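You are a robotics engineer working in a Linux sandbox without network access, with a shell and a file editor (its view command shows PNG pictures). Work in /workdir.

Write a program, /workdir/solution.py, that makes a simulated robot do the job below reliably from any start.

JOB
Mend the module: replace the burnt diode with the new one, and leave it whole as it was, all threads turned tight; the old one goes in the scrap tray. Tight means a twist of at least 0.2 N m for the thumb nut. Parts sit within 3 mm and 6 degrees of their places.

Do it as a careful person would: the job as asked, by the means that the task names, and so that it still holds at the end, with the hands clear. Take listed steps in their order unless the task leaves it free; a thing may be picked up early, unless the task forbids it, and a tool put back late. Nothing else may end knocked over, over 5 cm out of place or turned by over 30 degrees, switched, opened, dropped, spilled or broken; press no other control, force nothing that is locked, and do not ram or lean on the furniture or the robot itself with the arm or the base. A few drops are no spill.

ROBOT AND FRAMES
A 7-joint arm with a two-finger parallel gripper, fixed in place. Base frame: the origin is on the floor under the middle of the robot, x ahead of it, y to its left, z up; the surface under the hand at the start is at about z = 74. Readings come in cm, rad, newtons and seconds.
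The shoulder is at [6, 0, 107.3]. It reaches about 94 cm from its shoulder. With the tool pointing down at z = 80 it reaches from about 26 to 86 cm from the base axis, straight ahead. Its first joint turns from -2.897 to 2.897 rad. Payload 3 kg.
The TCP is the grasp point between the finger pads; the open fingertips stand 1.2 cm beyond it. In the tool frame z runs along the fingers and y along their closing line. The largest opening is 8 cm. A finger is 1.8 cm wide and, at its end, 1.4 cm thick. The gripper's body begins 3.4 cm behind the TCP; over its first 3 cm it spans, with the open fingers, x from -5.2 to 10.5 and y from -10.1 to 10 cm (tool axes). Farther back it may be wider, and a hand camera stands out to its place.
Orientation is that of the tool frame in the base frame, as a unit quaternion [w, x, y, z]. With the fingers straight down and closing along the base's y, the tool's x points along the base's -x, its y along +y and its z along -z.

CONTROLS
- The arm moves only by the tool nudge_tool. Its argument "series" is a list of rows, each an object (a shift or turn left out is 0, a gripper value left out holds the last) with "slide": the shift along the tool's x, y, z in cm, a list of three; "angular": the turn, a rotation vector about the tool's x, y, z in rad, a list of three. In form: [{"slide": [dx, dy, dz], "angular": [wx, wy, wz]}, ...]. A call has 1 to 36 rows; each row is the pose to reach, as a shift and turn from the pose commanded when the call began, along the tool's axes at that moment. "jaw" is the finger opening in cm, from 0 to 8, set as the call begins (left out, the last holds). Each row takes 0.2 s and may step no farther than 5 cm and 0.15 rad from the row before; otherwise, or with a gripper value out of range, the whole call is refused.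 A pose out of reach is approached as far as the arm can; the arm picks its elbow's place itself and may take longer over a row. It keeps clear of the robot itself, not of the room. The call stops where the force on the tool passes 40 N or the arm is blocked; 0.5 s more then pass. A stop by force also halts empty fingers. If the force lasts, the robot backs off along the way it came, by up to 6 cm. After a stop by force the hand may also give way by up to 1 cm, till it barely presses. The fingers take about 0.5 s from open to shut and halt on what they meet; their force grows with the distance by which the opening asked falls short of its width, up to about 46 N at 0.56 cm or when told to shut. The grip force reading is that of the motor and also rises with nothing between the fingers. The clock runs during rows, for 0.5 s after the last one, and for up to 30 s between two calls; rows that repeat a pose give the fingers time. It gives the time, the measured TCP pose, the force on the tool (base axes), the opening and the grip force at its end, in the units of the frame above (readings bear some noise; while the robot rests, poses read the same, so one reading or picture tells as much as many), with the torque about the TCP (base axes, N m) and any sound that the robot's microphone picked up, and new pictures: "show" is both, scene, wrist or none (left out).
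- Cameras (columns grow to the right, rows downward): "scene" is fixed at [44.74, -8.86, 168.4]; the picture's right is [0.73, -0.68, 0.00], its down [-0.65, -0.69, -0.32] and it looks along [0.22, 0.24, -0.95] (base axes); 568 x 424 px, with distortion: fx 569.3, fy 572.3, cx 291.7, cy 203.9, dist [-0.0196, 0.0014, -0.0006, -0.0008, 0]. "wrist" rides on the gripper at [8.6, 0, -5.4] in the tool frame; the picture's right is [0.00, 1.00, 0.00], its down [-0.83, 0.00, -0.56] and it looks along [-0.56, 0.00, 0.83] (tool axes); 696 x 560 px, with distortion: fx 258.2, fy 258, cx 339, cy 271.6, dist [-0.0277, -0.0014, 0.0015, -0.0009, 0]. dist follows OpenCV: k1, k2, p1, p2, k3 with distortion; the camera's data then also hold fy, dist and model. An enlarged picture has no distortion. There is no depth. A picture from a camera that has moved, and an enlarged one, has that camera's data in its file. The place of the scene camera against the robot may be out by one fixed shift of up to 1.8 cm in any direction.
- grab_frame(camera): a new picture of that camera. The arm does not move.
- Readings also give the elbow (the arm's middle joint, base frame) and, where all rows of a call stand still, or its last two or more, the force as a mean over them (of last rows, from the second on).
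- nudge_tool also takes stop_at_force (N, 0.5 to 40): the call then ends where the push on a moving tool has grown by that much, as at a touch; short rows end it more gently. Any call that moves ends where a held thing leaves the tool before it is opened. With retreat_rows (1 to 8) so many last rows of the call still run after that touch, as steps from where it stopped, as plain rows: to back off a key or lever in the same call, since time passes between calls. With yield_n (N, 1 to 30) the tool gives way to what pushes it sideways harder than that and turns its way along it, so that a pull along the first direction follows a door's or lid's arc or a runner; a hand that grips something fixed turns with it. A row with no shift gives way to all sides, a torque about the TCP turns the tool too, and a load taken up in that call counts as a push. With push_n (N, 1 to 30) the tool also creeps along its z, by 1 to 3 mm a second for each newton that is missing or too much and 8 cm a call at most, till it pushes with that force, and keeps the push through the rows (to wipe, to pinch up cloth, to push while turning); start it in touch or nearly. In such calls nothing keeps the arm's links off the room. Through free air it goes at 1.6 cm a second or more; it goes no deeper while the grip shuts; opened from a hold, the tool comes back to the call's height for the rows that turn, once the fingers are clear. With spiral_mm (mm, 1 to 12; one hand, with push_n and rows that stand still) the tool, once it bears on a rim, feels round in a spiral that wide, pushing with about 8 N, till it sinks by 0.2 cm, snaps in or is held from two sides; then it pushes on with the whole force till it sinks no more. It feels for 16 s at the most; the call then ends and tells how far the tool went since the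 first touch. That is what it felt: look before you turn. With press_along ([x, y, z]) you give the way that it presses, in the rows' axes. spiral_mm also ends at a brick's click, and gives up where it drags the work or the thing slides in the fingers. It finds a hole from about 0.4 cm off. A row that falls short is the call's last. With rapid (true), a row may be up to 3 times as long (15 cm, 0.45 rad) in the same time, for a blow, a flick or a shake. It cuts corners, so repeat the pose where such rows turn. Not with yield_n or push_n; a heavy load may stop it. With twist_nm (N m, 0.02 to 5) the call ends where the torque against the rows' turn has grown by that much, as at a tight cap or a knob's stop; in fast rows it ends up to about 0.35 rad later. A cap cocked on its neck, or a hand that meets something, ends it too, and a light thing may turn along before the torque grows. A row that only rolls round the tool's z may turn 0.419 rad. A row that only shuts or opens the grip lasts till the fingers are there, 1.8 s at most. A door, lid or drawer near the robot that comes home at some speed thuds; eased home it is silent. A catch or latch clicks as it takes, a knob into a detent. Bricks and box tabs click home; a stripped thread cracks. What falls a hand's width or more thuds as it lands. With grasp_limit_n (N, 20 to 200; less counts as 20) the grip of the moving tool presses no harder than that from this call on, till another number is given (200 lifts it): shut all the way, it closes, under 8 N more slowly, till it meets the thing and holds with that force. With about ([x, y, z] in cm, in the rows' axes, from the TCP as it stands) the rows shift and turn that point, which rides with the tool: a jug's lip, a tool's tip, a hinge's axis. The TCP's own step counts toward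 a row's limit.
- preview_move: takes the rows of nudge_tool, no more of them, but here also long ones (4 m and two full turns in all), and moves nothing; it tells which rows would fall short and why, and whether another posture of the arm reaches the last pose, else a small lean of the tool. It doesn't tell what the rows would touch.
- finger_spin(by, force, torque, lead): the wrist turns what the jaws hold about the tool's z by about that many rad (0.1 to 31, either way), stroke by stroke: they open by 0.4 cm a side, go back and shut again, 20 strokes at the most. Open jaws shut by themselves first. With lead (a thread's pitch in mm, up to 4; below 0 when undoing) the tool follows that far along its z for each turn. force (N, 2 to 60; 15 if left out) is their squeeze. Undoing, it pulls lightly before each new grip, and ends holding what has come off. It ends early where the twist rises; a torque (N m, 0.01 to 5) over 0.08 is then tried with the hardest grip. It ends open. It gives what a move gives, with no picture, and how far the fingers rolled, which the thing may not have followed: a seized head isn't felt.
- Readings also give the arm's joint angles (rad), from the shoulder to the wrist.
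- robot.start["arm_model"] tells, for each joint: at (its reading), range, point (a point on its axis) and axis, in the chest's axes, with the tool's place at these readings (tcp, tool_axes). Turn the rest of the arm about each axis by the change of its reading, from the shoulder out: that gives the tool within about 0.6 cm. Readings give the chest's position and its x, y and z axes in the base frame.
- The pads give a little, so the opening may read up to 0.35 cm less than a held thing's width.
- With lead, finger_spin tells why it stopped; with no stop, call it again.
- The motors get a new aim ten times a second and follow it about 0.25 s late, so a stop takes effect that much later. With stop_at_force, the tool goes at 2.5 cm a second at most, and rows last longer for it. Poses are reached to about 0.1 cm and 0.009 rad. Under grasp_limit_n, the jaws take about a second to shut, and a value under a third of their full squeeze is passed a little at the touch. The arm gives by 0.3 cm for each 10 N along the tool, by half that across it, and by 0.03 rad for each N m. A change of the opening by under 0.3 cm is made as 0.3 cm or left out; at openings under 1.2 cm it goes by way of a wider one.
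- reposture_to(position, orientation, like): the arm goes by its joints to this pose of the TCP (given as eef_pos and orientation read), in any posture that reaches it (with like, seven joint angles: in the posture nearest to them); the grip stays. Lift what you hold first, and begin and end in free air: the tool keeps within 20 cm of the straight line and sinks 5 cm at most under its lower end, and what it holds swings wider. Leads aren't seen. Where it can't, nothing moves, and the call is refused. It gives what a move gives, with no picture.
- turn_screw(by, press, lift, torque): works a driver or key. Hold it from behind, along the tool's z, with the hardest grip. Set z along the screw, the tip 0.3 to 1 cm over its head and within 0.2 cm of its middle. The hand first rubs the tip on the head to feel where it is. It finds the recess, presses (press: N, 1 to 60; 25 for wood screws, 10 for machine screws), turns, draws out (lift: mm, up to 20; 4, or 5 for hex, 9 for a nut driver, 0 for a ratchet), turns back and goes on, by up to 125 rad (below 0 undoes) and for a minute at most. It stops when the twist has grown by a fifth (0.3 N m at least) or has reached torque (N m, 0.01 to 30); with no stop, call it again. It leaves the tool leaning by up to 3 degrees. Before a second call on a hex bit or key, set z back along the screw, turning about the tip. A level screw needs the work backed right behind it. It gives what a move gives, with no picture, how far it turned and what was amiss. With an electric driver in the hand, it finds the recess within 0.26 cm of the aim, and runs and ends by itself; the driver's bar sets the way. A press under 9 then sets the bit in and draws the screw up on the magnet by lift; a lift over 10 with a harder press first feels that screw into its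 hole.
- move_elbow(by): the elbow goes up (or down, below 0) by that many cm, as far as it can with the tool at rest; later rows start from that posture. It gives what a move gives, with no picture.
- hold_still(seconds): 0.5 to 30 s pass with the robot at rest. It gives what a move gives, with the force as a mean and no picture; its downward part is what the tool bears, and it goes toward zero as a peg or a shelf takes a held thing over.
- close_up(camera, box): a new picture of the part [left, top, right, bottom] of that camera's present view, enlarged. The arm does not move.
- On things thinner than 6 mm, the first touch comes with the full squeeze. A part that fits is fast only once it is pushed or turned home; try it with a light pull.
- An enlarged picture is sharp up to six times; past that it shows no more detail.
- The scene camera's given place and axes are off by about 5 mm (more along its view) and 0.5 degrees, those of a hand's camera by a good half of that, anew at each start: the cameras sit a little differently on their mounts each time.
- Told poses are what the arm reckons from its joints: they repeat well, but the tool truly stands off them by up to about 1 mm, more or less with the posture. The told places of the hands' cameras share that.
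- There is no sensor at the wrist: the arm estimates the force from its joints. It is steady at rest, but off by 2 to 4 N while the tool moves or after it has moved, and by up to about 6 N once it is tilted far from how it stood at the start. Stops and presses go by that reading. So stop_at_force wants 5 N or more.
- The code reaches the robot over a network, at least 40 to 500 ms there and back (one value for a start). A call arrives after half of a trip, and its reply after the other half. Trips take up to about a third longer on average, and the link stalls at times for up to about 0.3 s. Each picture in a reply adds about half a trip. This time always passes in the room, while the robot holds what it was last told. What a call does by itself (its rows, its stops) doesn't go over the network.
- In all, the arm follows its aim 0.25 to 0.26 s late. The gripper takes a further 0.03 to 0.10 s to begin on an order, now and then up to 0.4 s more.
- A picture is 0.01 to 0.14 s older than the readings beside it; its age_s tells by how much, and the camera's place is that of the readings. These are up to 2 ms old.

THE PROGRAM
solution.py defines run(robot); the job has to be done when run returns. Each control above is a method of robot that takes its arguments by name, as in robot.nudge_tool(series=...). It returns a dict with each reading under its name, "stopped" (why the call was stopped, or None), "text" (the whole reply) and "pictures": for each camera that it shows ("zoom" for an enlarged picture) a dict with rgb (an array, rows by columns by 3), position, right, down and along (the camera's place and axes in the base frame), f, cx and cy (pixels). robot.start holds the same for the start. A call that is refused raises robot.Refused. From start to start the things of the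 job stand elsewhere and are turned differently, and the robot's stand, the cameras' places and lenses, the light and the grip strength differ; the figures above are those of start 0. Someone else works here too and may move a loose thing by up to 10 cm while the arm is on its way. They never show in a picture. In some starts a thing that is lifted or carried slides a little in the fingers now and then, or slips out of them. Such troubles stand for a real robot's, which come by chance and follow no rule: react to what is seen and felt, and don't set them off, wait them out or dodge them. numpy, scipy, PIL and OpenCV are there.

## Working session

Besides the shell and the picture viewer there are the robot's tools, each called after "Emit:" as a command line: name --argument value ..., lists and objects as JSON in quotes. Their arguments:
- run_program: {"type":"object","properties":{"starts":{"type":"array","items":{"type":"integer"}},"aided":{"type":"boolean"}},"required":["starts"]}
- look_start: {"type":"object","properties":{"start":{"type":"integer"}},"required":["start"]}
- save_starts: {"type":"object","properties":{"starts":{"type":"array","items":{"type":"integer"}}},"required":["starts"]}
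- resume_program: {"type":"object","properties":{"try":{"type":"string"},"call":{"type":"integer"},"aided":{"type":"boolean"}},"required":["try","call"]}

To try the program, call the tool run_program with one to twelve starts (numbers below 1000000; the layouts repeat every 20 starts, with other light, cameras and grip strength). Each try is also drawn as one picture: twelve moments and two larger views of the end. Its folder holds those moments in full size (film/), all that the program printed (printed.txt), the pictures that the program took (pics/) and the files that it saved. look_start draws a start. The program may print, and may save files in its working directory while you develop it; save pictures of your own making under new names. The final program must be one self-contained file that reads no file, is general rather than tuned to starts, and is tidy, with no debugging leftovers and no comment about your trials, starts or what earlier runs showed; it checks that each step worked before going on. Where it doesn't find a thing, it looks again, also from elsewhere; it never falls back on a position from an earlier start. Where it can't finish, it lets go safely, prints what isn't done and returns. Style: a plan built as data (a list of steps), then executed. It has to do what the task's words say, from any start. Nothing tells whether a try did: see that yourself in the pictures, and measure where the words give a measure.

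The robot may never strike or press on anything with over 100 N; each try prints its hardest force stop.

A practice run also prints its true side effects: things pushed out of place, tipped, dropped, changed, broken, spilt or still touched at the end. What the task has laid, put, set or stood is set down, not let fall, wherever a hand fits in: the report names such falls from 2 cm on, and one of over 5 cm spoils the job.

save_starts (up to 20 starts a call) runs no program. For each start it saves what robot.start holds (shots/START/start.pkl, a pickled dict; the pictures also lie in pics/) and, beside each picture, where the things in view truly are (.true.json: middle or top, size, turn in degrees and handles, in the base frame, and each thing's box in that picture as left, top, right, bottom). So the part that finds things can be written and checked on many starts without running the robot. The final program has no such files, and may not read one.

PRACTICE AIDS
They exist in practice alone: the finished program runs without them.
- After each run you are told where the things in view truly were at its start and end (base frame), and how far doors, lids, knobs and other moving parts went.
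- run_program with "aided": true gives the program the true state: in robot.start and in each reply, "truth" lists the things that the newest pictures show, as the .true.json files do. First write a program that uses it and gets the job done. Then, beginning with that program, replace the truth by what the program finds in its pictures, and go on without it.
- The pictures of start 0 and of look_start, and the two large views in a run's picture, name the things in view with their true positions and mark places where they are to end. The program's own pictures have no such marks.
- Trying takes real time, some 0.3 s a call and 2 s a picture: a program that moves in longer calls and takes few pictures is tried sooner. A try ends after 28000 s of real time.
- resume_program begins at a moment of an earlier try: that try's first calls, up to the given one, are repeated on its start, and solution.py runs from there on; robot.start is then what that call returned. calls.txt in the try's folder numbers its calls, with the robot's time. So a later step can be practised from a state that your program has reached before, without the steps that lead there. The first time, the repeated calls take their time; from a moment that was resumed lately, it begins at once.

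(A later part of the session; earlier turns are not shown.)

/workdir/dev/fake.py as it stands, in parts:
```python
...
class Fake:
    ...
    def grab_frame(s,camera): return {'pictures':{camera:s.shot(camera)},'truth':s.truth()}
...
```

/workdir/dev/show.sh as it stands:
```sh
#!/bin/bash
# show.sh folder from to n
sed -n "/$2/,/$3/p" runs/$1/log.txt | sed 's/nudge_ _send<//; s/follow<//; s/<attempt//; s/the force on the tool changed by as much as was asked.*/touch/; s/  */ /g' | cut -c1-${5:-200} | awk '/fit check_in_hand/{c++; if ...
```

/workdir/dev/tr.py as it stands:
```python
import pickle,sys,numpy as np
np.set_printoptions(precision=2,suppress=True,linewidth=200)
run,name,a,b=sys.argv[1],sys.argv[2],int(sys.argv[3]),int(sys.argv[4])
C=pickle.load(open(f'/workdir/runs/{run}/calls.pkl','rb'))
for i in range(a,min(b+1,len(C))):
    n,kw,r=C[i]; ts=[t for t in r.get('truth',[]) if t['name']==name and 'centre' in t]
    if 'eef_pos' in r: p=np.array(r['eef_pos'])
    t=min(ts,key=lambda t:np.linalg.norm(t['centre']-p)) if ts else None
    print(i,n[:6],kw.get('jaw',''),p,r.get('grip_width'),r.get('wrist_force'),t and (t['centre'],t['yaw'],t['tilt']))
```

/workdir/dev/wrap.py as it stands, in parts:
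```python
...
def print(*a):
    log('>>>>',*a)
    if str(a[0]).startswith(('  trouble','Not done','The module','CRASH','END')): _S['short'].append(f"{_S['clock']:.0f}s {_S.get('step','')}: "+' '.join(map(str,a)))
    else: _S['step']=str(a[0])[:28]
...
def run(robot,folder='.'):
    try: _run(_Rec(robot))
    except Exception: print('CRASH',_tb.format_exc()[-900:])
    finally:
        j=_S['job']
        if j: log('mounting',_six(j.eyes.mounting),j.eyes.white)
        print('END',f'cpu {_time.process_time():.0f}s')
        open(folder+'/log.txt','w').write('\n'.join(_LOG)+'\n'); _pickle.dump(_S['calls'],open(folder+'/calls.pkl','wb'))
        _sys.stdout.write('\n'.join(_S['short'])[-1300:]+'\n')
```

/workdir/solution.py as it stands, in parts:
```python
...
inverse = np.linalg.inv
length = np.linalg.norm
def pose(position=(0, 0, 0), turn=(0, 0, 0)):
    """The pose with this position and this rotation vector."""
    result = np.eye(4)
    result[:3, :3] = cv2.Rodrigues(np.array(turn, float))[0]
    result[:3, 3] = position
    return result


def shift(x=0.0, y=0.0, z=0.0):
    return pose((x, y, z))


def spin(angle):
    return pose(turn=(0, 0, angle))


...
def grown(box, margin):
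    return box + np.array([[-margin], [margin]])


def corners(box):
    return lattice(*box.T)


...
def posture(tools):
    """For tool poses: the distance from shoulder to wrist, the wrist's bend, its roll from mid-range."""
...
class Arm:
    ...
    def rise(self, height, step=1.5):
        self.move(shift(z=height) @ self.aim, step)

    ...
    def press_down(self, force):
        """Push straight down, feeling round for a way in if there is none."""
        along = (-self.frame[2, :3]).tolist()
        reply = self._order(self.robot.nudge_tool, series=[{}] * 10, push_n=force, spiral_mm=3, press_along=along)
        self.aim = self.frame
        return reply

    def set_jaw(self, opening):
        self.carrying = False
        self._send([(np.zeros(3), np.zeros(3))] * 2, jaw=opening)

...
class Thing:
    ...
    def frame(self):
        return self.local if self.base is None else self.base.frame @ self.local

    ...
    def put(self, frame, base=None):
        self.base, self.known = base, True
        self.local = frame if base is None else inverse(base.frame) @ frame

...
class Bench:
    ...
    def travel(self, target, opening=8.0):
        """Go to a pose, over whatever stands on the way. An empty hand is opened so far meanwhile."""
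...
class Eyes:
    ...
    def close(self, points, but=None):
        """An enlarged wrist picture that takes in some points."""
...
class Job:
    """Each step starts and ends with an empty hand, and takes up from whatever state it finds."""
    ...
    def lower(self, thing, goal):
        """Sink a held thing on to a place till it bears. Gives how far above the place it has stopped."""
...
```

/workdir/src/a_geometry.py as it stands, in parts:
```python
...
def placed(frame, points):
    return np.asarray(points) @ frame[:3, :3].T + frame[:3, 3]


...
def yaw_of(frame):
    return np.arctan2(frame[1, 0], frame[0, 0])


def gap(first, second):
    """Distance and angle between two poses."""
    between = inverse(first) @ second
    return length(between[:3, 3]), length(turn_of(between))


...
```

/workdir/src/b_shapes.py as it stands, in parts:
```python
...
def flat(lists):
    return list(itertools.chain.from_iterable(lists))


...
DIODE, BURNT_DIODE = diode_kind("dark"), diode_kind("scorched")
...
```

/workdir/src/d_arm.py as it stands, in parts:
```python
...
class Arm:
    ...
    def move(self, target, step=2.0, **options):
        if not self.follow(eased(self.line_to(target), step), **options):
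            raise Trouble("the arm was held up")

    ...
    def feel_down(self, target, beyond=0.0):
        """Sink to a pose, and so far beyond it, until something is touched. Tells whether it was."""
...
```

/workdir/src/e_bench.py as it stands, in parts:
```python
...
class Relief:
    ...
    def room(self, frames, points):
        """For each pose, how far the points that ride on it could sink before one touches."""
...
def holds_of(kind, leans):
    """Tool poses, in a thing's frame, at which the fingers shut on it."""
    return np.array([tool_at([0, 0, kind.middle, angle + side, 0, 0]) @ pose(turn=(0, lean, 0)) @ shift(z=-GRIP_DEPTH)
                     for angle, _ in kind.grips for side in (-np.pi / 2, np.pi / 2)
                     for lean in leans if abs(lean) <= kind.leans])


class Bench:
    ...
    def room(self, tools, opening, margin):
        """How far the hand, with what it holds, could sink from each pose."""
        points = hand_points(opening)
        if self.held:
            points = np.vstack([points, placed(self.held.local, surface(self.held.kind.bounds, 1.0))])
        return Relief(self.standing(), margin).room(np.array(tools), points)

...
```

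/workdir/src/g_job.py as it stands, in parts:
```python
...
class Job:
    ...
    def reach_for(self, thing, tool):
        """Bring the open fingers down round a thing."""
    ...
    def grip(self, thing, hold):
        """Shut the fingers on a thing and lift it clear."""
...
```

View /workdir/dev/t.png

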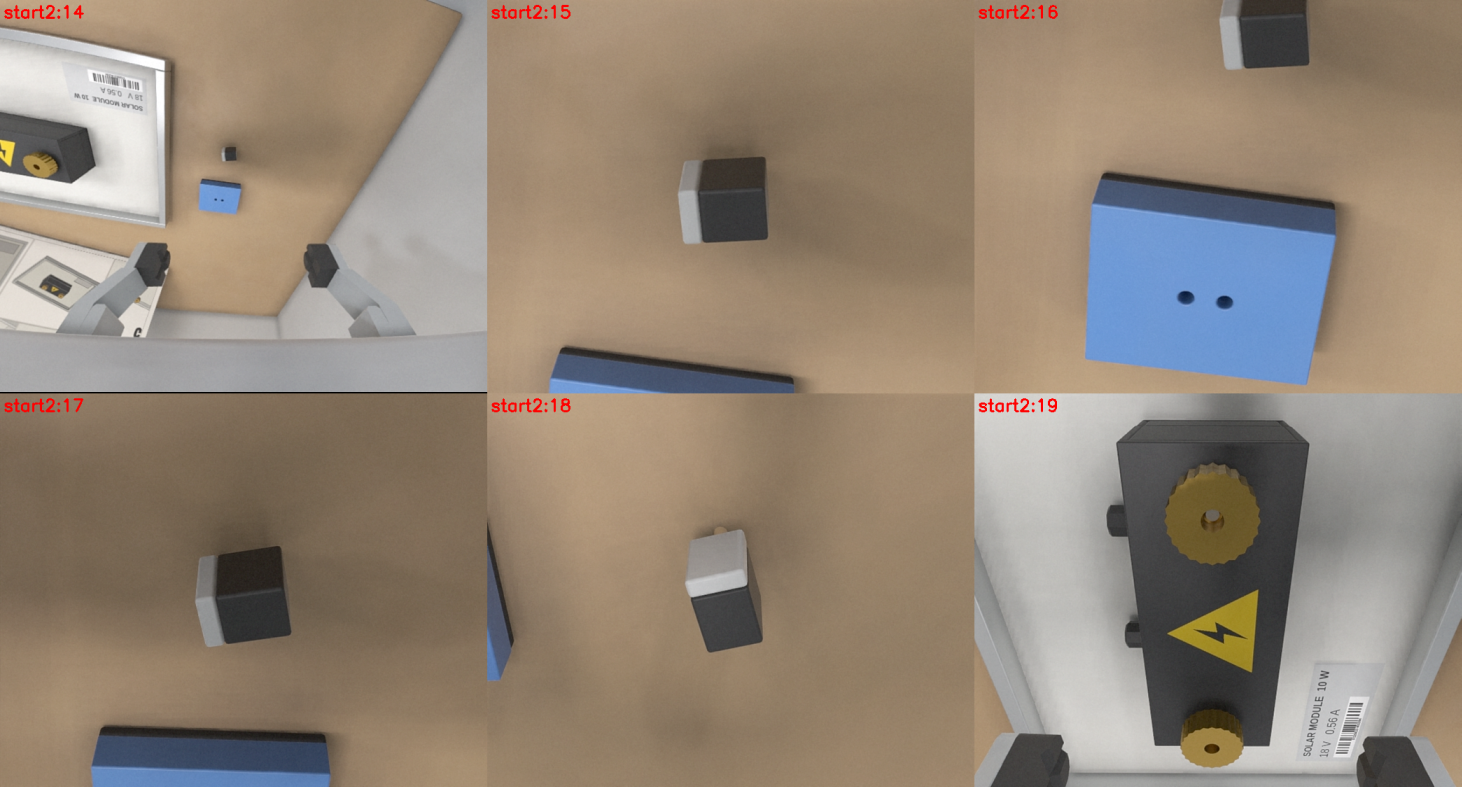

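```bash
cd /workdir && dev/show.sh 009_start12 "take off the lid" "look at the heat" 40 250; python dev/tr.py 009_start12 "diode box lid" 115 124; echo; grep -B6 -A3 "held up" runs/009_start8/log.txt | sed 's/  */ /g' | cut -c1-300; echo; dev/show.sh 009_start5 "survey the" "find the scrap" 44 150 | grep -v "spot_large\|travel"
```

```text
[ 293.2 #110] >>>> take off the lid
[ 295.9 #111] travel 9 {'jaw': 8.0} [62.15 24.94 85.92] F [1.0, 0.1, 0.4] w 7.96 0.0 q7 -1.009
[ 295.9 #112] fit inspect<pick<put_aside pic [24] share 0.85 change [0.07 0.1 0. 0. 0. 0.04] 0.1s
[ 295.9 #112] put module inspect<pick<put_aside [ 62.12 24.96 74. -0. -0. -90.61] err [0.02 0.06 0.05] yaw 0.4 tilt 0
[ 298.4 #113] travel 5 {'jaw': 6.8999999999999995} [62.22 25.03 82.95] F [-1.6, -1.1, 0.5] w 6.86 0.1 q7 -0.993
[ 302.2 #114] feel_down 15 {'stop_at_force': 6.0} [62.2 25.01 78.97] F [-1.7, 0.0, 2.0] w 6.86 0.0 q7 -0.976
[ 303.5 #115] settle 2 {} [62.2 25.01 78.98] F [-1.7, -0.1, 1.9] w 6.86 0.1 q7 -0.976
[ 304.8 #116] settle 2 {} [62.11 24.98 78.98] F [-1.2, -0.5, 1.7] w 6.86 0.1 q7 -0.984
[ 306.7 #117] set_jaw<grip 2 {'jaw': 0} [62.1 24.97 78.97] F [-1.0, -0.1, 1.3] w 5.54 49.4 q7 -0.984
[ 306.7 #117] put lid grip<pick<put_aside hand [ 62.09 24.98 76.17 -0. 0.38 -90.65] err [-0.01 0.08 -0.03] yaw 0.4 tilt 0
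[ 309.8 #118] move 11 {} [62.11 24.96 84.3 ] F [0.1, -1.3, 0.0] w 5.54 48.8 q7 -1.007
[ 313.8 #119] travel 14 {} [79.99 15.69 79.66] F [-1.2, -0.7, 0.9] w 1.21 0.1 q7 -1.255 stopped in row 14: the held thing left the tool; the commanded pose is now the measured one
[ 313.8 #119] >>>> trouble: the arm was held up on its way
[ 315.9 #120] move 6 {} [79.99 15.7 81.65] F [-2.4, 0.7, -1.1] w 0.0 37.7 q7 -1.255
[ 315.9 #120] >>>> trouble: it slipped out of the fingers
[ 315.9 #120] put lid recover<carry_out [ 79.98 15.7 78.85 -0.25 0.13 -90.65] err [0.48 0.4 4.85] yaw 0.4 tilt 0
[ 317.3 #121] set_jaw<let_go 2 {'jaw': 1.3} [80. 15.7 81.66] F [-2.4, 0.6, -1.1] w 1.29 0.0 q7 -1.255
[ 319.6 #122] move 7 {} [80. 15.66 85.75] F [-1.3, 0.9, 0.3] w 1.29 0.0 q7 -1.258
[ 323.9 #123] travel 17 {'jaw': 8.0} [79.98 15.66 92.01] F [-0.4, 0.0, 0.0] w 8.0 0.1 q7 0.464
[ 323.9 #125] colours _recognise<find<put_aside [26] 1.00 [ 79.66 15.25 74. -0. -0. -90.65]
[ 323.9 #125] fit _recognise<find<put_aside pic [26] share 1.00 change [-0.06 0.14 0. 0. 0. -0.32] 0.1s
[ 327.9 #126] travel 9 {'jaw': 8.0} [79.59 15.38 85.03] F [-0.9, -0.9, -0.5] w 8.0 0.1 q7 0.553
[ 332.1 #128] travel 14 {'jaw': 8.0} [79.57 15.38 85. ] F [-0.4, 0.8, 2.1] w 8.0 0.0 q7 -0.827
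[ 332.1 #129] colours _recognise<_identify<find [27, 28] 1.00 [ 79.72 15.45 74. -0. -0. -90.64]
[ 332.1 #129] fit _recognise<_identify<find pic [27, 28] share 0.95 change [-0.15 -0.04 0. 0. 0. -0.31] 0.1s
[ 332.1 #129] put lid _identify<find<put_aside [ 79.57 15.4 74. -0. -0. -90.95] err [0.07 0.1 0. ] yaw 0.1 tilt 0
[ 332.1 #129] >>>> look at the heat sink
115 nudge_  [62.2  25.01 78.98] 6.86 [-1.7, -0.1, 1.9] ([62.1, 24.9, 77.8], -91.0, 0)
116 nudge_  [62.11 24.98 78.98] 6.86 [-1.2, -0.5, 1.7] ([62.1, 24.9, 77.8], -91.0, 0)
117 nudge_ 0 [62.1  24.97 78.97] 5.54 [-1.0, -0.1, 1.3] ([62.1, 24.9, 77.8], -91.0, 0)
118 nudge_  [62.11 24.96 84.3 ] 5.54 [0.1, -1.3, 0.0] ([62.1, 24.9, 83.1], -91.0, 0)
119 nudge_  [79.99 15.69 79.66] 1.21 [-1.2, -0.7, 0.9] ([79.5, 15.3, 75.6], -91.0, 0)
120 nudge_  [79.99 15.7  81.65] 0.0 [-2.4, 0.7, -1.1] ([79.5, 15.3, 75.6], -91.0, 0)
121 nudge_ 1.3 [80.   15.7  81.66] 1.29 [-2.4, 0.6, -1.1] ([79.5, 15.3, 75.6], -91.0, 0)
122 nudge_  [80.   15.66 85.75] 1.29 [-1.3, 0.9, 0.3] ([79.5, 15.3, 75.6], -91.0, 0)
123 nudge_ 8.0 [79.98 15.66 92.01] 8.0 [-0.4, 0.0, 0.0] ([79.5, 15.3, 75.6], -91.0, 0)
124 grab_f  [79.98 15.66 92.01] None None ([79.5, 15.3, 75.6], -91.0, 0)

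[ 658.3 #289] nudge_ _send<follow<settle 2 {} [24.61 46.3 76.31] F [-0.6, 3.0, -1.3] w 3.1 0.1 q7 1.499
[ 659.6 #290] nudge_ _send<follow<settle 2 {} [24.73 46.29 76.22] F [-1.1, 2.9, -1.3] w 3.1 0.1 q7 1.497
[ 661.0 #291] nudge_ _send<set_jaw<grip 2 {'jaw': 0} [24.73 46.29 76.22] F [-1.0, 2.9, -1.4] w 1.69 50.3 q7 1.497
[ 661.0 #291] put new diode grip<pick<bring hand [ 26.51 47.68 75.12 -46.85 -96.18 96.24] err [-0.06 -0.05 -0.08] yaw 0.0 tilt 90
[ 663.1 #292] nudge_ _send<follow<move 6 {} [24.7 46.32 78.26] F [0.5, 3.4, -1.2] w 1.69 50.1 q7 1.471
[ 670.9 #293] nudge_ _send<follow<travel 24 {} [21.83 49.25 79.77] F [0.9, 1.6, -0.8] w 1.69 49.6 q7 -1.698
[ 670.9 #293] >>>> trouble: the arm was held up on its way
[ 673.0 #294] nudge_ _send<follow<move 6 {} [21.83 49.25 81.69] F [0.3, 1.4, -1.4] w 1.69 49.8 q7 -1.864
[ 673.0 #295] fit check_in_hand<recover<attempt pic [66] share 0.95 change [-0.07 -0.01 -0.11 0. 0.76 -0.05] 0.0s
[ 673.0 #295] fit check_in_hand<recover<attempt pic [66] share 0.95 change [-0.06 -0.01 -0.11 0. 0.86 -0.09] 0.0s

[ 0.0 #0] >>>> survey the table
[ 0.0 #2] colours _module_in<find_module<survey [2] 0.93 [ 38.01 56.85 74. 0. 0. -33.62]
[ 0.0 #2] colours _module_in<find_module<survey [2] 0.93 [ 37.97 56.97 74. 0. 0. -33.25]
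[ 0.0 #2] colours _module_in<find_module<survey [2] 0.93 [ 38.01 56.87 74. 0. 0. -33.6 ]
[ 0.0 #2] colours _module_in<find_module<survey [3] 0.72 [ 40.02 57.81 74. 0. 0. -31.01]
[ 0.0 #2] colours _module_in<find_module<survey [3] 0.73 [ 40.62 57.7 74. 0. 0. -33.88]
[ 0.0 #2] put module _set_module<find_module<survey [ 37.97 56.97 74. 0. 0. -33.25] err [ 0.17 -0.73 0.05] yaw -0.3 tilt 0
[ 5.1 #4] colours find_module<survey<survey [4] 0.93 [ 37.72 57.42 74. 0. 0. -33.68]
[ 5.1 #4] put module _set_module<find_module<survey [ 37.72 57.42 74. 0. 0. -33.68] err [-0.08 -0.28 0.05] yaw -0.7 tilt 0
[ 5.1 #4] fit find_module<survey<survey pic [4] share 0.44 change [-0.93 1.11 0. 0. 0. 0.34] 0.1s
[ 5.1 #4] put module _set_module<find_module<survey [ 36.8 58.53 74. 0. 0. -33.34] err [-1. 0.83 0.05] yaw -0.3 tilt 0
[ 23.5 #18] >>>> trouble: the box does not look as a closed box should
[ 25.0 #19] set_jaw<let_go 2 {'jaw': 8} [36.87 58.47 86.02] F [-1.3, 0.7, 1.8] w 7.99 0.1 q7 -1.215
[ 27.0 #20] move 7 {} [36.87 58.42 90. ] F [-2.5, -1.0, 0.2] w 7.99 0.0 q7 -1.237
[ 27.0 #22] colours _module_in<find_module<survey [14] 0.41 [63.58 68.71 74. 0. 0. 51.1 ]
[ 27.0 #22] colours _module_in<find_module<survey [15] 0.75 [ 35.82 59.67 74. 0. 0. -34.43]
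[ 27.0 #22] colours _module_in<find_module<survey [15] 0.74 [ 37.17 58.66 74. 0. 0. -33.45]
[ 27.0 #22] put module _set_module<find_module<survey [ 35.82 59.67 74. 0. 0. -34.43] err [-1.98 1.97 0.05] yaw -1.4 tilt 0
[ 31.2 #24] colours find_module<survey<survey [16] 0.92 [ 38.03 58.01 74. 0. 0. -34.16]
[ 31.2 #24] put module _set_module<find_module<survey [ 38.03 58.01 74. 0. 0. -34.16] err [0.23 0.31 0.05] yaw -1.2 tilt 0
[ 31.2 #24] fit find_module<survey<survey pic [16] share 0.68 change [-0.35 -0.17 0. 0. 0. 1.19] 0.1s
[ 31.2 #24] put module _set_module<find_module<survey [ 37.68 57.83 74. 0. 0. -32.98] err [-0.12 0.13 0.05] yaw 0.0 tilt 0
[ 49.6 #38] put module survey<survey [ 37.86 57.79 74. 0. 0. -33.06] err [0.06 0.09 0.05] yaw -0.1 tilt 0
[ 49.6 #38] colours map_table<survey<survey [17, 19, 21, 23] 0.47 [ 50.2 75.31 74. 0. 0. -35.91]
[ 49.6 #38] put leaflet map_table<survey<survey [ 50.2 75.31 74. 0. 0. -35.91] err [ 0.26 0.13 -0.05] yaw 0.1 tilt 0
```

```bash
cd /workdir && sed -n '196,200p' runs/009_start6/calls.txt | cut -c1-200; head -3 runs/009_start6/calls.txt | cut -c1-200; grep "put heat sink\|put lid\|put .* nut rel\|mounting\|put holder\|put leaflet" runs/009_start6/log.txt | sed 's/  */ /g' | cut -c1-200; python - <<'E'
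import pickle
C=pickle.load(open('/workdir/runs/009_start8/calls.pkl','rb'))
print(C[293][2]['text'][:900]); print(C[292][2]['joint angles'])
E
dev/show.sh 009_start7 "survey the" "take off the first" 70 150 | grep "put "; dev/show.sh 009_start8 "survey the" "take off the first" 90 150 | grep "put "
```

```text
196 419.5 s nudge_tool
197 421.5 s nudge_tool
198 427.5 s nudge_tool
199 429.0 s nudge_tool
200 429.4 s close_up
1 0.1 s grab_frame
2 0.4 s grab_frame
3 5.5 s nudge_tool
[ 26.7 #18] put leaflet map_table<survey<survey [ 66.66 65.44 74. 0. 0. -35.72] err [ 0.09 0.08 -0.05] yaw -0.7 tilt 0
[ 26.7 #18] put holder spot_large<map_table<survey [ 30.36 76.78 74. 0. 0. -44.22] err [-0.04 -0.02 0. ] yaw 0.8 tilt 0
[ 155.4 #69] put first nut release<set_down<put_aside [ 31.34 60.76 74.6 0. 0. 133.35] err [-0.06 -0.04 -0.05] yaw 175.4 tilt 0
[ 273.7 #117] put second nut release<set_down<put_aside [ 47.88 47.5 74.6 -0. -0. -166.4 ] err [-0.02 -0.1 -0.05] yaw 176.6 tilt 1
[ 290.0 #127] put lid grip<pick<put_aside hand [ 42.85 57.18 76.25 0. 0. 133.48] err [ 0.05 -0.02 0.05] yaw -179.5 tilt 0
[ 297.4 #130] put lid check_in_hand<hover<set_down hand [51.68 32.47 76.89 -0.03 0.08 43.72] err [-0.01 -0.13 -0.01] yaw 179.7 tilt 0
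[ 304.5 #134] put lid release<set_down<put_aside [51.69 32.53 74. 0. 0. 43.51] err [-0.01 -0.17 0. ] yaw -179.5 tilt 0
[ 329.9 #147] put heat sink grip<pick<put_aside hand [ 42.74 57.15 77.68 -0. -0.12 -46.41] err [-0.06 -0.05 -0.12] yaw 0.6 tilt 1
[ 336.0 #150] put heat sink check_in_hand<hover<set_down hand [ 30.75 45.74 77.18 -0.06 0.14 -46.68] err [-0.05 -0.06 0.08] yaw 0.3 tilt 1
[ 343.5 #154] put heat sink release<set_down<put_aside [ 30.79 45.79 74. 0. 0. -46.5 ] err [-0.11 -0.11 0. ] yaw 0.5 tilt 1
[ 849.6 #449] mounting [-0.06 0.18 0.06 -0.15 0.17 -0.17] {'scene': array([185.04, 190. , 191.9 ], dtype=float32), 'wrist': array([175. , 180. , 181.5])}
clock: 670.9
eef_pos: [21.83, 49.25, 79.77]
orientation: [-0.219, 0.886, 0.126, 0.388]
wrist_force: [0.9, 1.6, -0.8]
wrist_torque: [-0.03, -0.03, 0.12]
grip_width: 1.69
finger_force: 49.6
joint angles: [2.478, 1.07, -0.876, 2.545, 0.339, -0.511, -1.698]
elbow: [-13.9, 23.59, 117.79]
out of reach, approached as far as the arm can: row 24 (row 24: the arm would meet the robot's body; short by 0.2 cm and 0.122 rad)
joints allow a turn about the tool's z of: [4.189, 0.0]
chest position: [-0.01, 0.02, 107.3]
chest axes: [[1.0, 0.0, 0.0], [0.0, 1.0, 0.0], [0.0, 0.0, 1.0]]
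[2.243, 0.89, -0.998, 2.545, -0.517, -0.468, 1.471]
[ 0.0 #2] put module _set_module<find_module<survey [ 62.33 18.44 74. -0. -0. -95.38] err [ 1.13 -0.96 0.05] yaw -3.4 tilt 0
[ 4.9 #4] put module _set_module<find_module<survey [ 61.63 19.07 74. -0. -0. -93.52] err [ 0.43 -0.33 0.05] yaw -1.5 tilt 0
[ 4.9 #4] put module _set_module<find_module<survey [ 61.35 19.38 74. -0. -0. -91.69] err [ 0.15 -0.02 0.05] yaw 0.3 tilt 0
[ 28.6 #18] put module survey<survey [ 61.21 19.42 74. -0. -0. -91.6 ] err [0.01 0.02 0.05] yaw 0.4 tilt 0
[ 28.6 #18] put leaflet map_table<survey<survey [ 78.96 17.1 74. 0. 0. -84.41] err [ 0.37 0.04 -0.05] yaw -0.4 tilt 0
[ 28.6 #18] put scrap tray spot_large<map_table<survey [ 63.96 -7.31 74. -0. -0. -90.16] err [ 0.16 -0.11 0. ] yaw -0.2 tilt 0
[ 28.6 #18] put holder spot_large<map_table<survey [ 65.82 42.83 74. 0. 0. -89.48] err [0.02 0.03 0. ] yaw 0.5 tilt 0
[ 43.9 #28] put new diode _identify<find<locate [ 78.2 51.69 74. -0. -0. -159.14] err [0. 0.09 0.05] yaw -0.1 tilt 0
[ 0.0 #2] put module _set_module<find_module<survey [ 30.67 49.55 74. 0. 0. -49.73] err [-0.53 0.05 0.05] yaw 2.3 tilt 0
[ 5.0 #4] put module _set_module<find_module<survey [ 30.78 49.66 74. 0. 0. -51.34] err [-0.42 0.16 0.05] yaw 0.7 tilt 0
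[ 5.0 #4] put module _set_module<find_module<survey [ 31.25 49.02 74. 0. 0. -52.41] err [ 0.05 -0.48 0.05] yaw -0.4 tilt 0
[ 28.6 #18] put module survey<survey [ 31.12 49.41 74. 0. 0. -52.55] err [-0.08 -0.09 0.05] yaw -0.5 tilt 0
[ 28.6 #18] put leaflet map_table<survey<survey [ 57.51 64.75 74. 0. 0. -40.95] err [ 0.44 -0.36 -0.05] yaw 0.1 tilt 0
[ 28.6 #18] put scrap tray spot_large<map_table<survey [ 53.81 36.23 74. 0. 0. -45.03] err [ 0.11 -0.27 0. ] yaw -0.0 tilt 0
[ 28.6 #18] put holder spot_large<map_table<survey [ 19.76 73.82 74. 0. 0. -52.25] err [-0.04 0.52 0. ] yaw -7.2 tilt 0
[ 45.6 #28] put new diode _identify<find<locate [ 37.51 68.64 74. 0. 0. 132.61] err [-0.09 -0.06 0.05] yaw -1.4 tilt 0
```

```bash
cd /workdir && cat > dev/e6.py <<'E'

def run(robot):
    import pickle
    w=pickle.load(open('/workdir/shots/6/start.pkl','rb'))
    robot.start['pictures']=robot.grab_frame(camera='wrist')['pictures']
    job=Job(robot); b=job.bench; arm=job.arm
    job.eyes.white={'wrist':np.array([175,180,181.5]),'scene':np.array([185,190,192.])}
    job.eyes.mounting=pose((-0.06,0.18,0.06),np.radians((-0.15,0.17,-0.17)))
    P=lambda x,y,z,a: shift(x,y,z)@spin(np.radians(a))
    b.module.put(P(42.69,57.09,74,-46.48)); b['heat sink'].put(P(30.79,45.79,74,-46.5)); b['holder'].put(P(30.36,76.78,74,-44.5)); b['leaflet'].put(P(66.66,65.44,74,-35.7))
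    d=b['new diode']; d.put(P(24.15,80.31,76.0,157.13),arm); arm.carrying=True
    def tell(w):
        v=job.eyes.close(arm.frame[:3,3]+corners(grown(np.zeros((2,3)),3)))
        t=[(t['name'],t['centre'],t['yaw'],t['tilt']) for t in _S['truth'].get('diode',[])+_S['truth'].get('heat sink',[])+_S['truth'].get('diode holder',[]) if length(t['centre']-arm.frame[:3,3])<9]
        print('END',w,arm.frame[:3,3],t)
    for name,base,offs in (('sink',b['heat sink'].frame@shift(z=0.3),(0,0.15,0.28)),('holder',b['holder'].frame@shift(z=0.7),(0,))):
        for off in offs:
            goals=np.array([base@shift(y=off)@spin(a) for a in (0,np.pi)])
            goal=goals[np.abs(posture(goals@inverse(d.local))[2]).argmin()]
            b.travel(shift(z=2.5)@goal@inverse(d.local))
            h=job.lower(d,goal); tell(f'{name} {off} lowered {h:.2f}')
            if h>0.15:
                r=arm.press_down(10 if name=='sink' else 20); tell(f'pressed {d.frame[2,3]-goal[2,3]:.2f}')
            if d.frame[2,3]-goal[2,3]<0.3:
                arm.set_jaw(3.5); robot.hold_still(seconds=2); tell('open'); arm.set_jaw(0); arm.carrying=True
            arm.rise(2.5,0.3); tell('up')
E
cat > dev/mk.sh <<'E'
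#!/bin/bash
cd /workdir; cat src/*.py $1 dev/wrap.py > solution.py; python -c "import ast;ast.parse(open('solution.py').read())"
E
chmod +x dev/mk.sh; sed -i 's/\[-1300:\]/[-2200:]/' dev/wrap.py; dev/mk.sh dev/e6.py
```

```text
(no output)
```

Emit:
resume_program --try "009_start6" --call 197 --aided true

```text
start 6: the program ran to its end; ended at 521 s after 36 calls; force stops 0; side effects: jb diode m is still touched; picture: runs/010_start6/film.png
truly, at the start (base frame, cm): upturned module middle [43.0, 57.3, 77.1], turned -47.0 degrees; diode box lid middle [43.0, 57.3, 77.8], turned -47.0 degrees; diode middle [24.2, 80.4, 75.3], turned 157.0 degrees; thumb nut middle [39.5, 61.0, 80.1], turned -47.0 degrees; thumb nut middle [46.4, 53.7, 80.1], turned -47.0 degrees; scrap tray top [64.3, 40.0, 74.4], turned -45.0 degrees
truly, at the end (base frame, cm): upturned module middle [42.8, 57.2, 77.1], turned -47.0 degrees; heat sink middle [30.5, 46.2, 74.6], turned -43.0 degrees; diode box lid middle [51.7, 32.7, 75.6], turned -137.0 degrees; diode middle [40.9, 59.1, 76.5], turned -47.0 degrees; diode middle [29.8, 71.2, 78.4], turned -44.0 degrees; diode middle [44.6, 55.2, 76.5], turned -47.0 degrees; thumb nut middle [31.4, 60.7, 75.3], turned -42.0 degrees; thumb nut middle [47.9, 47.5, 75.3], turned 18.0 degrees; burnt diode middle [63.1, 40.2, 75.0], turned -106.0 degrees; scrap tray top [64.4, 40.1, 74.4], turned -45.0 degrees; diode holder middle [30.4, 76.8, 74.8], turned -45.0 degrees; leaflet middle [72.2, 73.2, 87.3], turned -35.0 degrees
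436s : END sink 0 lowered 0.86 [30.92 45.97 77.74] [('diode', [30.7, 45.8, 76.5], -46.0, 0), ('heat sink', [30.9, 45.9, 74.6], -47.0, 0)]
454s : END pressed 0.86 [30.68 45.85 77.74] [('diode', [30.5, 45.6, 76.5], -47.0, 1), ('heat sink', [30.9, 45.8, 74.6], -46.0, 0)]
458s : END up [30.59 45.78 80.03] [('diode', [30.4, 45.6, 78.8], -46.0, 1), ('heat sink', [30.8, 45.8, 74.6], -45.0, 0)]
466s : END sink 0.15 lowered 0.85 [31.06 46.06 77.73] [('diode', [30.8, 45.9, 76.5], -46.0, 0), ('heat sink', [30.8, 45.8, 74.6], -45.0, 0)]
484s : END pressed 0.85 [30.8  45.84 77.73] [('diode', [30.6, 45.7, 76.5], -47.0, 0), ('heat sink', [30.6, 45.9, 74.6], -44.0, 0)]
487s : END up [30.74 45.89 79.97] [('diode', [30.5, 45.7, 78.7], -46.0, 0), ('heat sink', [30.6, 45.9, 74.6], -44.0, 0)]
495s : END sink 0.28 lowered 0.87 [31.14 46.15 77.75] [('diode', [30.9, 46.0, 76.5], -46.0, 1), ('heat sink', [30.6, 45.9, 74.6], -44.0, 0)]
513s : END pressed 0.84 [30.92 46.01 77.72] [('diode', [30.7, 45.8, 76.5], -47.0, 1), ('heat sink', [30.6, 46.2, 74.6], -43.0, 0)]
516s : END up [30.8  46.06 79.98] [('diode', [30.6, 45.9, 78.7], -46.0, 1), ('heat sink', [30.5, 46.2, 74.6], -43.0, 0)]
520s : CRASH Traceback (most recent call last):
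  File "solution.py", line 1810, in run
    try: _run(_Rec(robot))
         ~~~~^^^^^^^^^^^^^
  File "solution.py", line 1737, in run
    b.travel(shift(z=2.5)@goal@inverse(d.local))
    ~~~~~~~~^^^^^^^^^^^^^^^^^^^^^^^^^^^^^^^^^^^^
  File "solution.py", line 971, in travel
    raise Trouble("the arm was held up on its way")
<run_path>.Trouble: the arm was held up on its way

520s : END cpu 1s
```

```bash
cd /workdir && tail -22 runs/010_start6/log.txt | head -9 | sed 's/  */ /g' | cut -c1-400;  python - <<'E'
import pickle
C=pickle.load(open('/workdir/runs/010_start6/calls.pkl','rb'))
print(C[-1][2]['text'][:900]); print([c[2]['text'].split('\n')[-3:] for c in C if 'push_n' in c[1]][0])
E
```

```text
[ 491.7 #28] nudge_ _send<follow<settle 2 {} [31.11 46.12 79.42] F [2.0, 1.0, -0.4] w 1.7 44.0 q7 0.374
[ 494.0 #29] nudge_ _send<follow<feel_down 15 {'stop_at_force': 6.0} [31.15 46.16 77.75] F [1.8, 0.8, -0.6] w 1.7 43.9 q7 0.379 stopped in row 8: the force on the tool changed by as much as was asked; the commanded pose now lies on the ro
[ 495.4 #30] nudge_ _send<follow<feel_down 11 {'stop_at_force': 6.0} [31.14 46.15 77.75] F [1.5, 0.5, -0.8] w 1.7 43.7 q7 0.379 stopped in row 3: the force on the tool changed by as much as was asked; the commanded pose now lies on the ro
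[ 495.4 #31] >>>> END sink 0.28 lowered 0.87 [31.14 46.15 77.75] [('diode', [30.9, 46.0, 76.5], -46.0, 1), ('heat sink', [30.6, 45.9, 74.6], -44.0, 0)]
[ 513.0 #32] nudge_ press_down<run<run 10 {'push_n': 10, 'spiral_mm': 3, 'press_along': [-0.25840390300060206, 0.00561825824001197, 0.9660206302602465]} [30.92 46.01 77.72] F [4.5, -1.7, 9.5] w 1.7 43.9 q7 0.387
[ 513.0 #33] >>>> END pressed 0.84 [30.92 46.01 77.72] [('diode', [30.7, 45.8, 76.5], -47.0, 1), ('heat sink', [30.6, 46.2, 74.6], -43.0, 0)]
[ 516.3 #34] nudge_ _send<follow<move 11 {} [30.8 46.06 79.98] F [2.0, 1.0, -0.6] w 1.7 44.2 q7 0.37
[ 516.3 #35] >>>> END up [30.8 46.06 79.98] [('diode', [30.6, 45.9, 78.7], -46.0, 1), ('heat sink', [30.5, 46.2, 74.6], -43.0, 0)]
[ 520.5 #36] nudge_ _send<follow<travel 19 {} [30. 71.4 79.61] F [1.8, 0.9, 0.1] w 1.7 43.3 q7 0.454
clock: 520.5
eef_pos: [30.0, 71.4, 79.61]
orientation: [-0.12, -0.387, 0.913, -0.052]
wrist_force: [1.8, 0.9, 0.1]
wrist_torque: [-0.23, 0.06, -0.26]
grip_width: 1.7
finger_force: 43.3
joint angles: [1.14, 1.388, 0.274, 0.496, -0.164, 1.511, 0.454]
elbow: [17.62, 30.51, 105.2]
out of reach, approached as far as the arm can: row 15 (row 15: the arm is stretched; short by 1.7 cm and 0.0 rad)
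joints allow a turn about the tool's z of: [1.571, -4.189]
chest position: [0.01, -0.02, 107.3]
chest axes: [[1.0, 0.0, 0.0], [0.0, 1.0, 0.0002], [0.0, -0.0002, 1.0]]
['the tool went since the first touch: [-0.25, -0.16, 0.0]', 'chest position: [-0.0, -0.01, 107.3]', 'chest axes: [[1.0, 0.0, 0.0001], [0.0, 1.0, 0.0001], [-0.0001, -0.0001, 1.0]]']
```

```bash
cd /workdir && python - <<'E'
import sys; sys.path.insert(0,'dev')
from dl import *
def fr(r):
    w,x,y,z=r['orientation']; return pose(r['eef_pos'],Rotation.from_quat((x,y,z,w)).as_rotvec())
C=pickle.load(open('/workdir/runs/010_start6/calls.pkl','rb'))
print(posture(fr(C[-1][2])))
rows=[]
for f in glob.glob('runs/009_*/calls.pkl'):
    for n,k,r in pickle.load(open(f,'rb')):
        if 'joint angles' in r and n=='nudge_tool': rows.append((posture(fr(r))[0],r['joint angles'][3],'out of reach' in r['text']))
rows=np.array(sorted(rows)); print(rows[-60::4]); print(rows[:,2].sum())
E
sed -i "s/(('sink',b\['heat sink'\].frame@shift(z=0.3),(0,0.15,0.28)),('holder',b\['holder'\].frame@shift(z=0.7),(0,)))/(('holder',b['holder'].frame@shift(z=0.7),(0,0.2)),)/; s/np.abs(posture(goals@inverse(d.local))\[2\]).argmin()/np.abs(posture(goals@inverse(d.local))[0]).argmin()/" dev/e6.py; dev/mk.sh dev/e6.py
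```

```text
(np.float64(71.89310640056922), np.float64(1.7209919523716928), np.float64(1.203987271742239))
[[69.102  1.019  0.   ]
 [69.257  1.016  0.   ]
 [69.464  0.939  0.   ]
 [69.505  0.937  0.   ]
 [69.542  0.979  0.   ]
 [69.724  0.956  0.   ]
 [70.006  0.922  0.   ]
 [70.071  0.922  0.   ]
 [70.179  0.908  0.   ]
 [70.248  0.901  0.   ]
 [70.419  0.867  0.   ]
 [70.464  0.857  0.   ]
 [70.562  0.791  0.   ]
 [70.782  0.827  0.   ]
 [70.876  0.791  0.   ]]
1.0
```

Emit:
resume_program --try "009_start6" --call 197 --aided true

```text
start 6: the program ran to its end; ended at 462 s after 26 calls; force stops 0; side effects: jb diode m is still touched; picture: runs/011_start6/film.png
truly, at the start (base frame, cm): upturned module middle [43.0, 57.3, 77.1], turned -47.0 degrees; diode box lid middle [43.0, 57.3, 77.8], turned -47.0 degrees; diode middle [24.2, 80.4, 75.3], turned 157.0 degrees; thumb nut middle [39.5, 61.0, 80.1], turned -47.0 degrees; thumb nut middle [46.4, 53.7, 80.1], turned -47.0 degrees; scrap tray top [64.3, 40.0, 74.4], turned -45.0 degrees
truly, at the end (base frame, cm): upturned module middle [42.8, 57.2, 77.1], turned -47.0 degrees; heat sink middle [30.9, 45.9, 74.6], turned -47.0 degrees; diode box lid middle [51.7, 32.7, 75.6], turned -137.0 degrees; diode middle [40.9, 59.1, 76.5], turned -47.0 degrees; diode middle [30.2, 77.0, 78.6], turned 135.0 degrees; diode middle [44.6, 55.2, 76.5], turned -47.0 degrees; thumb nut middle [31.4, 60.7, 75.3], turned -42.0 degrees; thumb nut middle [47.9, 47.5, 75.3], turned 18.0 degrees; burnt diode middle [63.1, 40.2, 75.0], turned -106.0 degrees; scrap tray top [64.4, 40.1, 74.4], turned -45.0 degrees; diode holder middle [30.1, 77.0, 74.8], turned -45.0 degrees; leaflet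 middle [72.2, 73.2, 87.3], turned -35.0 degrees
429s : END holder 0 lowered 0.03 [30.27 76.63 77.31] [('diode', [30.5, 76.9, 76.1], 136.0, 0), ('diode holder', [30.5, 76.9, 74.8], -45.0, 0)]
434s : END open [30.28 76.63 77.31] [('diode', [30.5, 76.9, 76.0], 136.0, 0), ('diode holder', [30.5, 76.9, 74.8], -45.0, 0)]
438s : END up [30.24 76.63 79.77] [('diode', [30.6, 76.9, 78.6], 136.0, 0), ('diode holder', [30.5, 76.9, 74.8], -45.0, 0)]
446s : END holder 0.2 lowered 0.89 [30.4  76.79 78.17] [('diode', [30.8, 77.1, 76.9], 135.0, 0), ('diode holder', [30.5, 76.9, 74.8], -45.0, 0)]
453s : END pressed -0.02 [29.75 76.6  77.26] [('diode', [30.1, 76.9, 76.1], 135.0, 1), ('diode holder', [30.1, 76.9, 74.8], -45.0, 0)]
457s : END open [29.77 76.6  77.17] [('diode', [30.1, 76.9, 76.0], 135.0, 0), ('diode holder', [30.1, 76.9, 74.8], -45.0, 0)]
462s : END up [29.8  76.7  79.67] [('diode', [30.2, 77.0, 78.6], 135.0, 0), ('diode holder', [30.1, 77.0, 74.8], -45.0, 0)]
462s : END cpu 1s
```

```bash
cd /workdir && dev/show.sh 009_start9 "screw the first" "Not done" 400 170 | grep "put module\|put first nut check_in\|feel_down.*touch\|trouble" | head -22; echo; for s in 0 1 2 3 5 9 10; do echo -n "$s: "; sed -n '/put the heat sink back/,/screw the second/p' runs/009_start$s/log.txt | grep -c press_down; done; python - <<'E'
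import json,glob,numpy as np
for s in range(20):
    T={}
    for f in glob.glob(f'/workdir/shots/{s}/pics/*.true.json'):
        for t in json.load(open(f))['things']:
            if 'centre' in t: T[t['name']]=t
    tr=T.get('scrap tray'); d=T['diode']
    if tr is None: print(s,'no tray'); continue
    a=np.radians(tr['yaw']); R=np.array([[np.cos(a),-np.sin(a)],[np.sin(a),np.cos(a)]])
    h=np.array(tr['centre'][:2])+R@(-50,2); v=h-(6,0); dv=np.array(d['centre'][:2])-(6,0)
    print(s,'holder',h.round(1),round(np.hypot(*v),1),'x off radial',round((tr['yaw']-np.degrees(np.arctan2(v[1],v[0]))+90)%180-90),' diode',round(np.hypot(*dv),1),round((d['yaw']-np.degrees(np.arctan2(dv[1],dv[0]))+90)%180-90), 'to holder',round(np.hypot(*(dv-v)),1))
E
```

```text
[ 744.4 #335] put module inspect<screw_on [ 41.8 47.87 74. 0. 0. -40.6 ] err [-0. 0.17 0.05] yaw -0.6 tilt 0
[ 763.9 #345] put first nut check_in_hand<hover<bring hand [ 38.1 51.19 81.81 -0.13 0.41 -130.96] err [-0.1 0.09 -0.04] yaw 163.0 tilt 0
[ 768.8 #348] put first nut check_in_hand<screw_on hand [ 38.07 51.08 81.82 -0.4 -0.01 -47.08] err [-0.13 -0.01 -0.03] yaw 162.9 tilt 0
[ 775.0 #351] feel_down 14 {'stop_at_force': 6.0} [38.04 51.09 81.87] F [-1.1, -1.4, 0.9] w 2.51 50.3 q7 -2.375 stopped in row 11: touch
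[ 776.7 #352] feel_down 7 {'stop_at_force': 6.0} [38.03 51.08 81.87] F [-1.8, -2.1, 0.8] w 2.51 50.1 q7 -2.375 stopped in row 4: touch
[ 776.7 #352] >>>> trouble: the first nut missed its stud
[ 778.8 #354] put first nut check_in_hand<recover hand [ 37.99 51.16 82.2 0.05 0.25 -46.67] err [-0.11 -0.05 -0.05] yaw 162.3 tilt 1
[ 791.4 #357] feel_down 17 {'stop_at_force': 6.0} [31.76 54.63 76.15] F [-1.3, -0.7, -0.6] w 2.51 49.8 q7 1.363 stopped in row 13: touch
[ 800.3 #361] put module inspect<screw_on [ 41.8 47.88 74. 0. 0. -40.6 ] err [-0. 0.18 0.05] yaw -0.6 tilt 0
[ 835.0 #377] put first nut check_in_hand<hover<bring hand [ 37.94 51.17 81.98 -0.14 0.31 -131.11] err [-0.06 0.07 0.03] yaw 163.9 tilt 0
[ 840.0 #380] put first nut check_in_hand<screw_on hand [ 38.01 51.18 81.9 -0.29 0.03 -47.18] err [-0.09 -0.02 -0.05] yaw 163.8 tilt 0
[ 847.2 #384] feel_down 14 {'stop_at_force': 6.0} [37.95 51.06 81.81] F [-0.8, -2.8, -0.1] w 2.51 49.6 q7 -2.354 stopped in row 10: touch
[ 848.9 #385] feel_down 7 {'stop_at_force': 6.0} [37.94 51.04 81.8 ] F [-0.7, -2.3, 0.8] w 2.51 49.6 q7 -2.354 stopped in row 4: touch
[ 848.9 #385] >>>> trouble: the first nut missed its stud
[ 851.0 #387] put first nut check_in_hand<recover hand [ 37.92 51.1 82.25 -0.17 -0.02 -46.67] err [ 0.02 0.01 -0. ] yaw 163.3 tilt 0
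[ 863.5 #390] feel_down 17 {'stop_at_force': 6.0} [31.77 54.64 76.13] F [0.1, -1.3, 1.1] w 2.51 50.3 q7 1.405 stopped in row 12: touch
[ 872.5 #394] put module inspect<screw_on [ 41.78 47.89 74. 0. 0. -40.6 ] err [-0.02 0.19 0.05] yaw -0.6 tilt 0
[ 907.4 #410] put first nut check_in_hand<hover<bring hand [ 38.04 51.19 81.99 -0.53 0.4 -130.35] err [-0.05 0.09 0.04] yaw 163.7 tilt 0
[ 912.3 #413] put first nut check_in_hand<screw_on hand [ 38.01 51.21 81.81 -0.37 0.18 -46.72] err [-0.09 0.01 -0.04] yaw 163.3 tilt 0
[ 919.7 #417] feel_down 14 {'stop_at_force': 6.0} [37.91 51.15 81.83] F [-2.0, -1.4, 1.1] w 2.51 50.0 q7 -2.337 stopped in row 10: touch
[ 921.4 #418] feel_down 7 {'stop_at_force': 6.0} [37.93 51.12 81.83] F [-0.7, -2.3, -1.1] w 2.51 50.2 q7 -2.342 stopped in row 4: touch
[ 921.4 #418] >>>> trouble: the first nut missed its stud

0: 0
1: 0
2: 1
3: 0
5: 0
9: 0
10: 0
0 holder [65.8 32.8] 68.2 x off radial 61  diode 76.5 12 to holder 9.5
1 no tray
2 no tray
3 holder [26.9 66.2] 69.4 x off radial 62  diode 76.3 87 to holder 6.9
4 no tray
5 no tray
6 no tray
7 no tray
8 holder [19.8 73.3] 74.6 x off radial 56  diode 75.6 69 to holder 18.4
9 holder [30.4 69.8] 73.9 x off radial 64  diode 64.5 8 to holder 9.4
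10 no tray
11 no tray
12 no tray
13 holder [23.4 69.8] 71.9 x off radial 59  diode 75.8 87 to holder 6.9
14 holder [19.9 87.4] 88.5 x off radial 54  diode 76.0 22 to holder 14.7
15 holder [19.8 73.3] 74.6 x off radial 56  diode 83.5 -48 to holder 9.2
16 no tray
17 holder [23.4 83.9] 85.6 x off radial 57  diode 79.1 -5 to holder 10.9
18 no tray
19 holder [19.8 87.4] 88.4 x off radial 54  diode 80.9 70 to holder 8.2
```

```bash
cd /workdir && python - <<'E'
s=open('dev/e6.py').read()
s=s[:s.index("    for name,base,offs")]+'''    M=b.module.frame
    for deg,gapy in ((7,0.0),(7,0.25),(3,0.1),(12,0.0)):
        th=np.radians(deg)
        foot=shift(-4,-11+0.6/np.cos(th)+1.4*np.tan(th)+gapy,0.6)
        goals=np.array([M@foot@pose(turn=(th,0,0))@spin(a) for a in (0,np.pi)])
        tools=goals@inverse(d.local)
        goal=goals[(np.abs(posture(tools)[2])).argmin()]
        print('END room',b.room(tools,1.8,0.0),posture(tools))
        b.travel(shift(z=2.5)@goal@inverse(d.local))
        h=job.lower(d,goal); tell(f'{deg} {gapy} lowered {h:.2f}')
        arm.set_jaw(3.5); robot.hold_still(seconds=1); tell('open'); robot.hold_still(seconds=25); tell('25 s')
        if deg==12: break
        arm.set_jaw(0); arm.carrying=True
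        t=min(_S['truth']['diode'],key=lambda t:length(t['centre']-arm.frame[:3,3]))
        # put it back to upright relation by truth
        extra=np.radians(t['tilt'])-th
        d.put(goal@pose(turn=(extra*np.sign(goal[:3,0]@M[:3,0]),0,0)),arm)
        arm.rise(2.5,0.3)
    arm.rise(4,0.5)
    up=M@foot
    holds=holds_of(DIODE,[0.0])[:2]; tools=shift(z=0.2)@up@holds; hold=inverse(up)@tools[np.abs(posture(tools)[2]).argmin()]
    d.put(up); job.reach_for(d,up@hold); tell('around'); job.grip(d,hold); tell(f'gripped {arm.opening}')
    # pivot test: stand it, loosen, lean 35 deg, shut, and back
    goal=M@shift(-8,-6.5,0.6)@spin(yaw_of(inverse(M)@d.frame))
    b.travel(shift(z=2.5)@goal@inverse(d.local)); job.lower(d,goal); tell('stood')
    for lean in (0.6,0.0):
        arm.set_jaw(1.6); tell('loose')
        hs=holds_of(DIODE,[lean])[:2]; hold=min(hs,key=lambda h:gap(h,inverse(d.local))[1])
        arm.move(goal@hold,0.5); tell('turned'); arm.set_jaw(0); tell(f'shut {arm.opening}'); d.put(arm.frame@inverse(hold),arm)
'''
s=s.replace("t=[(t['name'],t['centre'],t['yaw'],t['tilt']) for t in _S['truth'].get('diode',[])+_S['truth'].get('heat sink',[])+_S['truth'].get('diode holder',[]) if length(t['centre']-arm.frame[:3,3])<9]","t=[(placed(inverse(b.module.frame),t['centre']),t['yaw'],t['tilt']) for t in _S['truth'].get('diode',[]) if length(t['centre']-arm.frame[:3,3])<5]").replace("print('END',w,arm.frame[:3,3],t)","print('END',w,*flat(t))")
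open('dev/e7.py','w').write(s)
E
dev/mk.sh dev/e7.py
```

```text
(no output)
```

Emit:
resume_program --try "009_start6" --call 197 --aided true

```text
start 6: the program ran to its end; ended at 470 s after 15 calls; force stops 0; side effects: none; picture: runs/012_start6/film.png
truly, at the start (base frame, cm): upturned module middle [43.0, 57.3, 77.1], turned -47.0 degrees; diode box lid middle [43.0, 57.3, 77.8], turned -47.0 degrees; diode middle [24.2, 80.4, 75.3], turned 157.0 degrees; thumb nut middle [39.5, 61.0, 80.1], turned -47.0 degrees; thumb nut middle [46.4, 53.7, 80.1], turned -47.0 degrees; scrap tray top [64.3, 40.0, 74.4], turned -45.0 degrees
truly, at the end (base frame, cm): upturned module middle [42.8, 57.2, 77.1], turned -47.0 degrees; heat sink middle [30.9, 45.9, 74.6], turned -47.0 degrees; diode box lid middle [51.7, 32.7, 75.6], turned -137.0 degrees; diode middle [40.9, 59.1, 76.5], turned -47.0 degrees; diode middle [33.3, 54.2, 75.2], turned -44.0 degrees; diode middle [44.6, 55.2, 76.5], turned -47.0 degrees; thumb nut middle [31.4, 60.7, 75.3], turned -42.0 degrees; thumb nut middle [47.9, 47.5, 75.3], turned 18.0 degrees; burnt diode middle [63.1, 40.2, 75.0], turned -106.0 degrees; scrap tray top [64.4, 40.1, 74.4], turned -45.0 degrees; diode holder middle [30.4, 76.8, 74.8], turned -45.0 degrees; scrap tray middle [64.4, 40.1, 75.4], turned -45.0 degrees; leaflet middle [72.2, 73.2, 87.3], turned -35.0 degrees
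422s : END room [-0.58 -0.58] (array([53.81, 45.43]), array([0.9 , 0.13]), array([ 1.11, -1.89]))
436s : END 7 0.0 lowered 0.62 [ -4.04 -10.49   2.5 ] -46.0 7
439s : END open [-4.37 -8.8   1.2 ] -44.0 90
465s : END 25 s [-4.37 -8.8   1.2 ] -44.0 90
470s : CRASH 28, in run
    try: _run(_Rec(robot))
         ~~~~^^^^^^^^^^^^^
  File "solution.py", line 1750, in run
    arm.rise(2.5,0.3)
    ~~~~~~~~^^^^^^^^^
  File "solution.py", line 802, in rise
    self.move(shift(z=height) @ self.aim, step)
    ~~~~~~~~~^^^^^^^^^^^^^^^^^^^^^^^^^^^^^^^^^^
  File "solution.py", line 798, in move
    if not self.follow(eased(self.line_to(target), step), **options):
           ~~~~~~~~~~~^^^^^^^^^^^^^^^^^^^^^^^^^^^^^^^^^^^^^^^^^^^^^^
  File "solution.py", line 784, in follow
    self._send(steps, **options)
    ~~~~~~~~~~^^^^^^^^^^^^^^^^^^
  File "solution.py", line 777, in _send
    return self._order(self.robot.nudge_tool, series=series, **options)
           ~~~~~~~~~~~^^^^^^^^^^^^^^^^^^^^^^^^^^^^^^^^^^^^^^^^^^^^^^^^^
  File "solution.py", line 770, in _order
    raise Trouble("it slipped out of the fingers")
<run_path>.Trouble: it slipped out of the fingers

470s : END cpu 1s
```

```bash
cd /workdir && python - <<'E'
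s=open('dev/e7.py').read()
s=s.replace("((7,0.0),(7,0.25),(3,0.1),(12,0.0))","((7,0.0),(7,0.2),(4,0.0),(12,0.0))")
s=s.replace("""        b.travel(shift(z=2.5)@goal@inverse(d.local))
        h=job.lower(d,goal); tell(f'{deg} {gapy} lowered {h:.2f}')""","""        away=shift(*0.5*M[:3,1])
        b.travel(shift(z=2.5)@away@goal@inverse(d.local))
        arm.feel_down(shift(z=0.2)@away@goal@inverse(d.local))
        h=job.lower(d,goal); tell(f'{deg} {gapy} lowered {h:.2f}')""")
s=s.replace("        if deg==12: break\n","        if deg==12: break\n        if min(_S['truth']['diode'],key=lambda t:length(t['centre']-arm.frame[:3,3]))['tilt']>45: return\n")
open('dev/e7.py','w').write(s)
E
dev/mk.sh dev/e7.py
```

```text
(no output)
```

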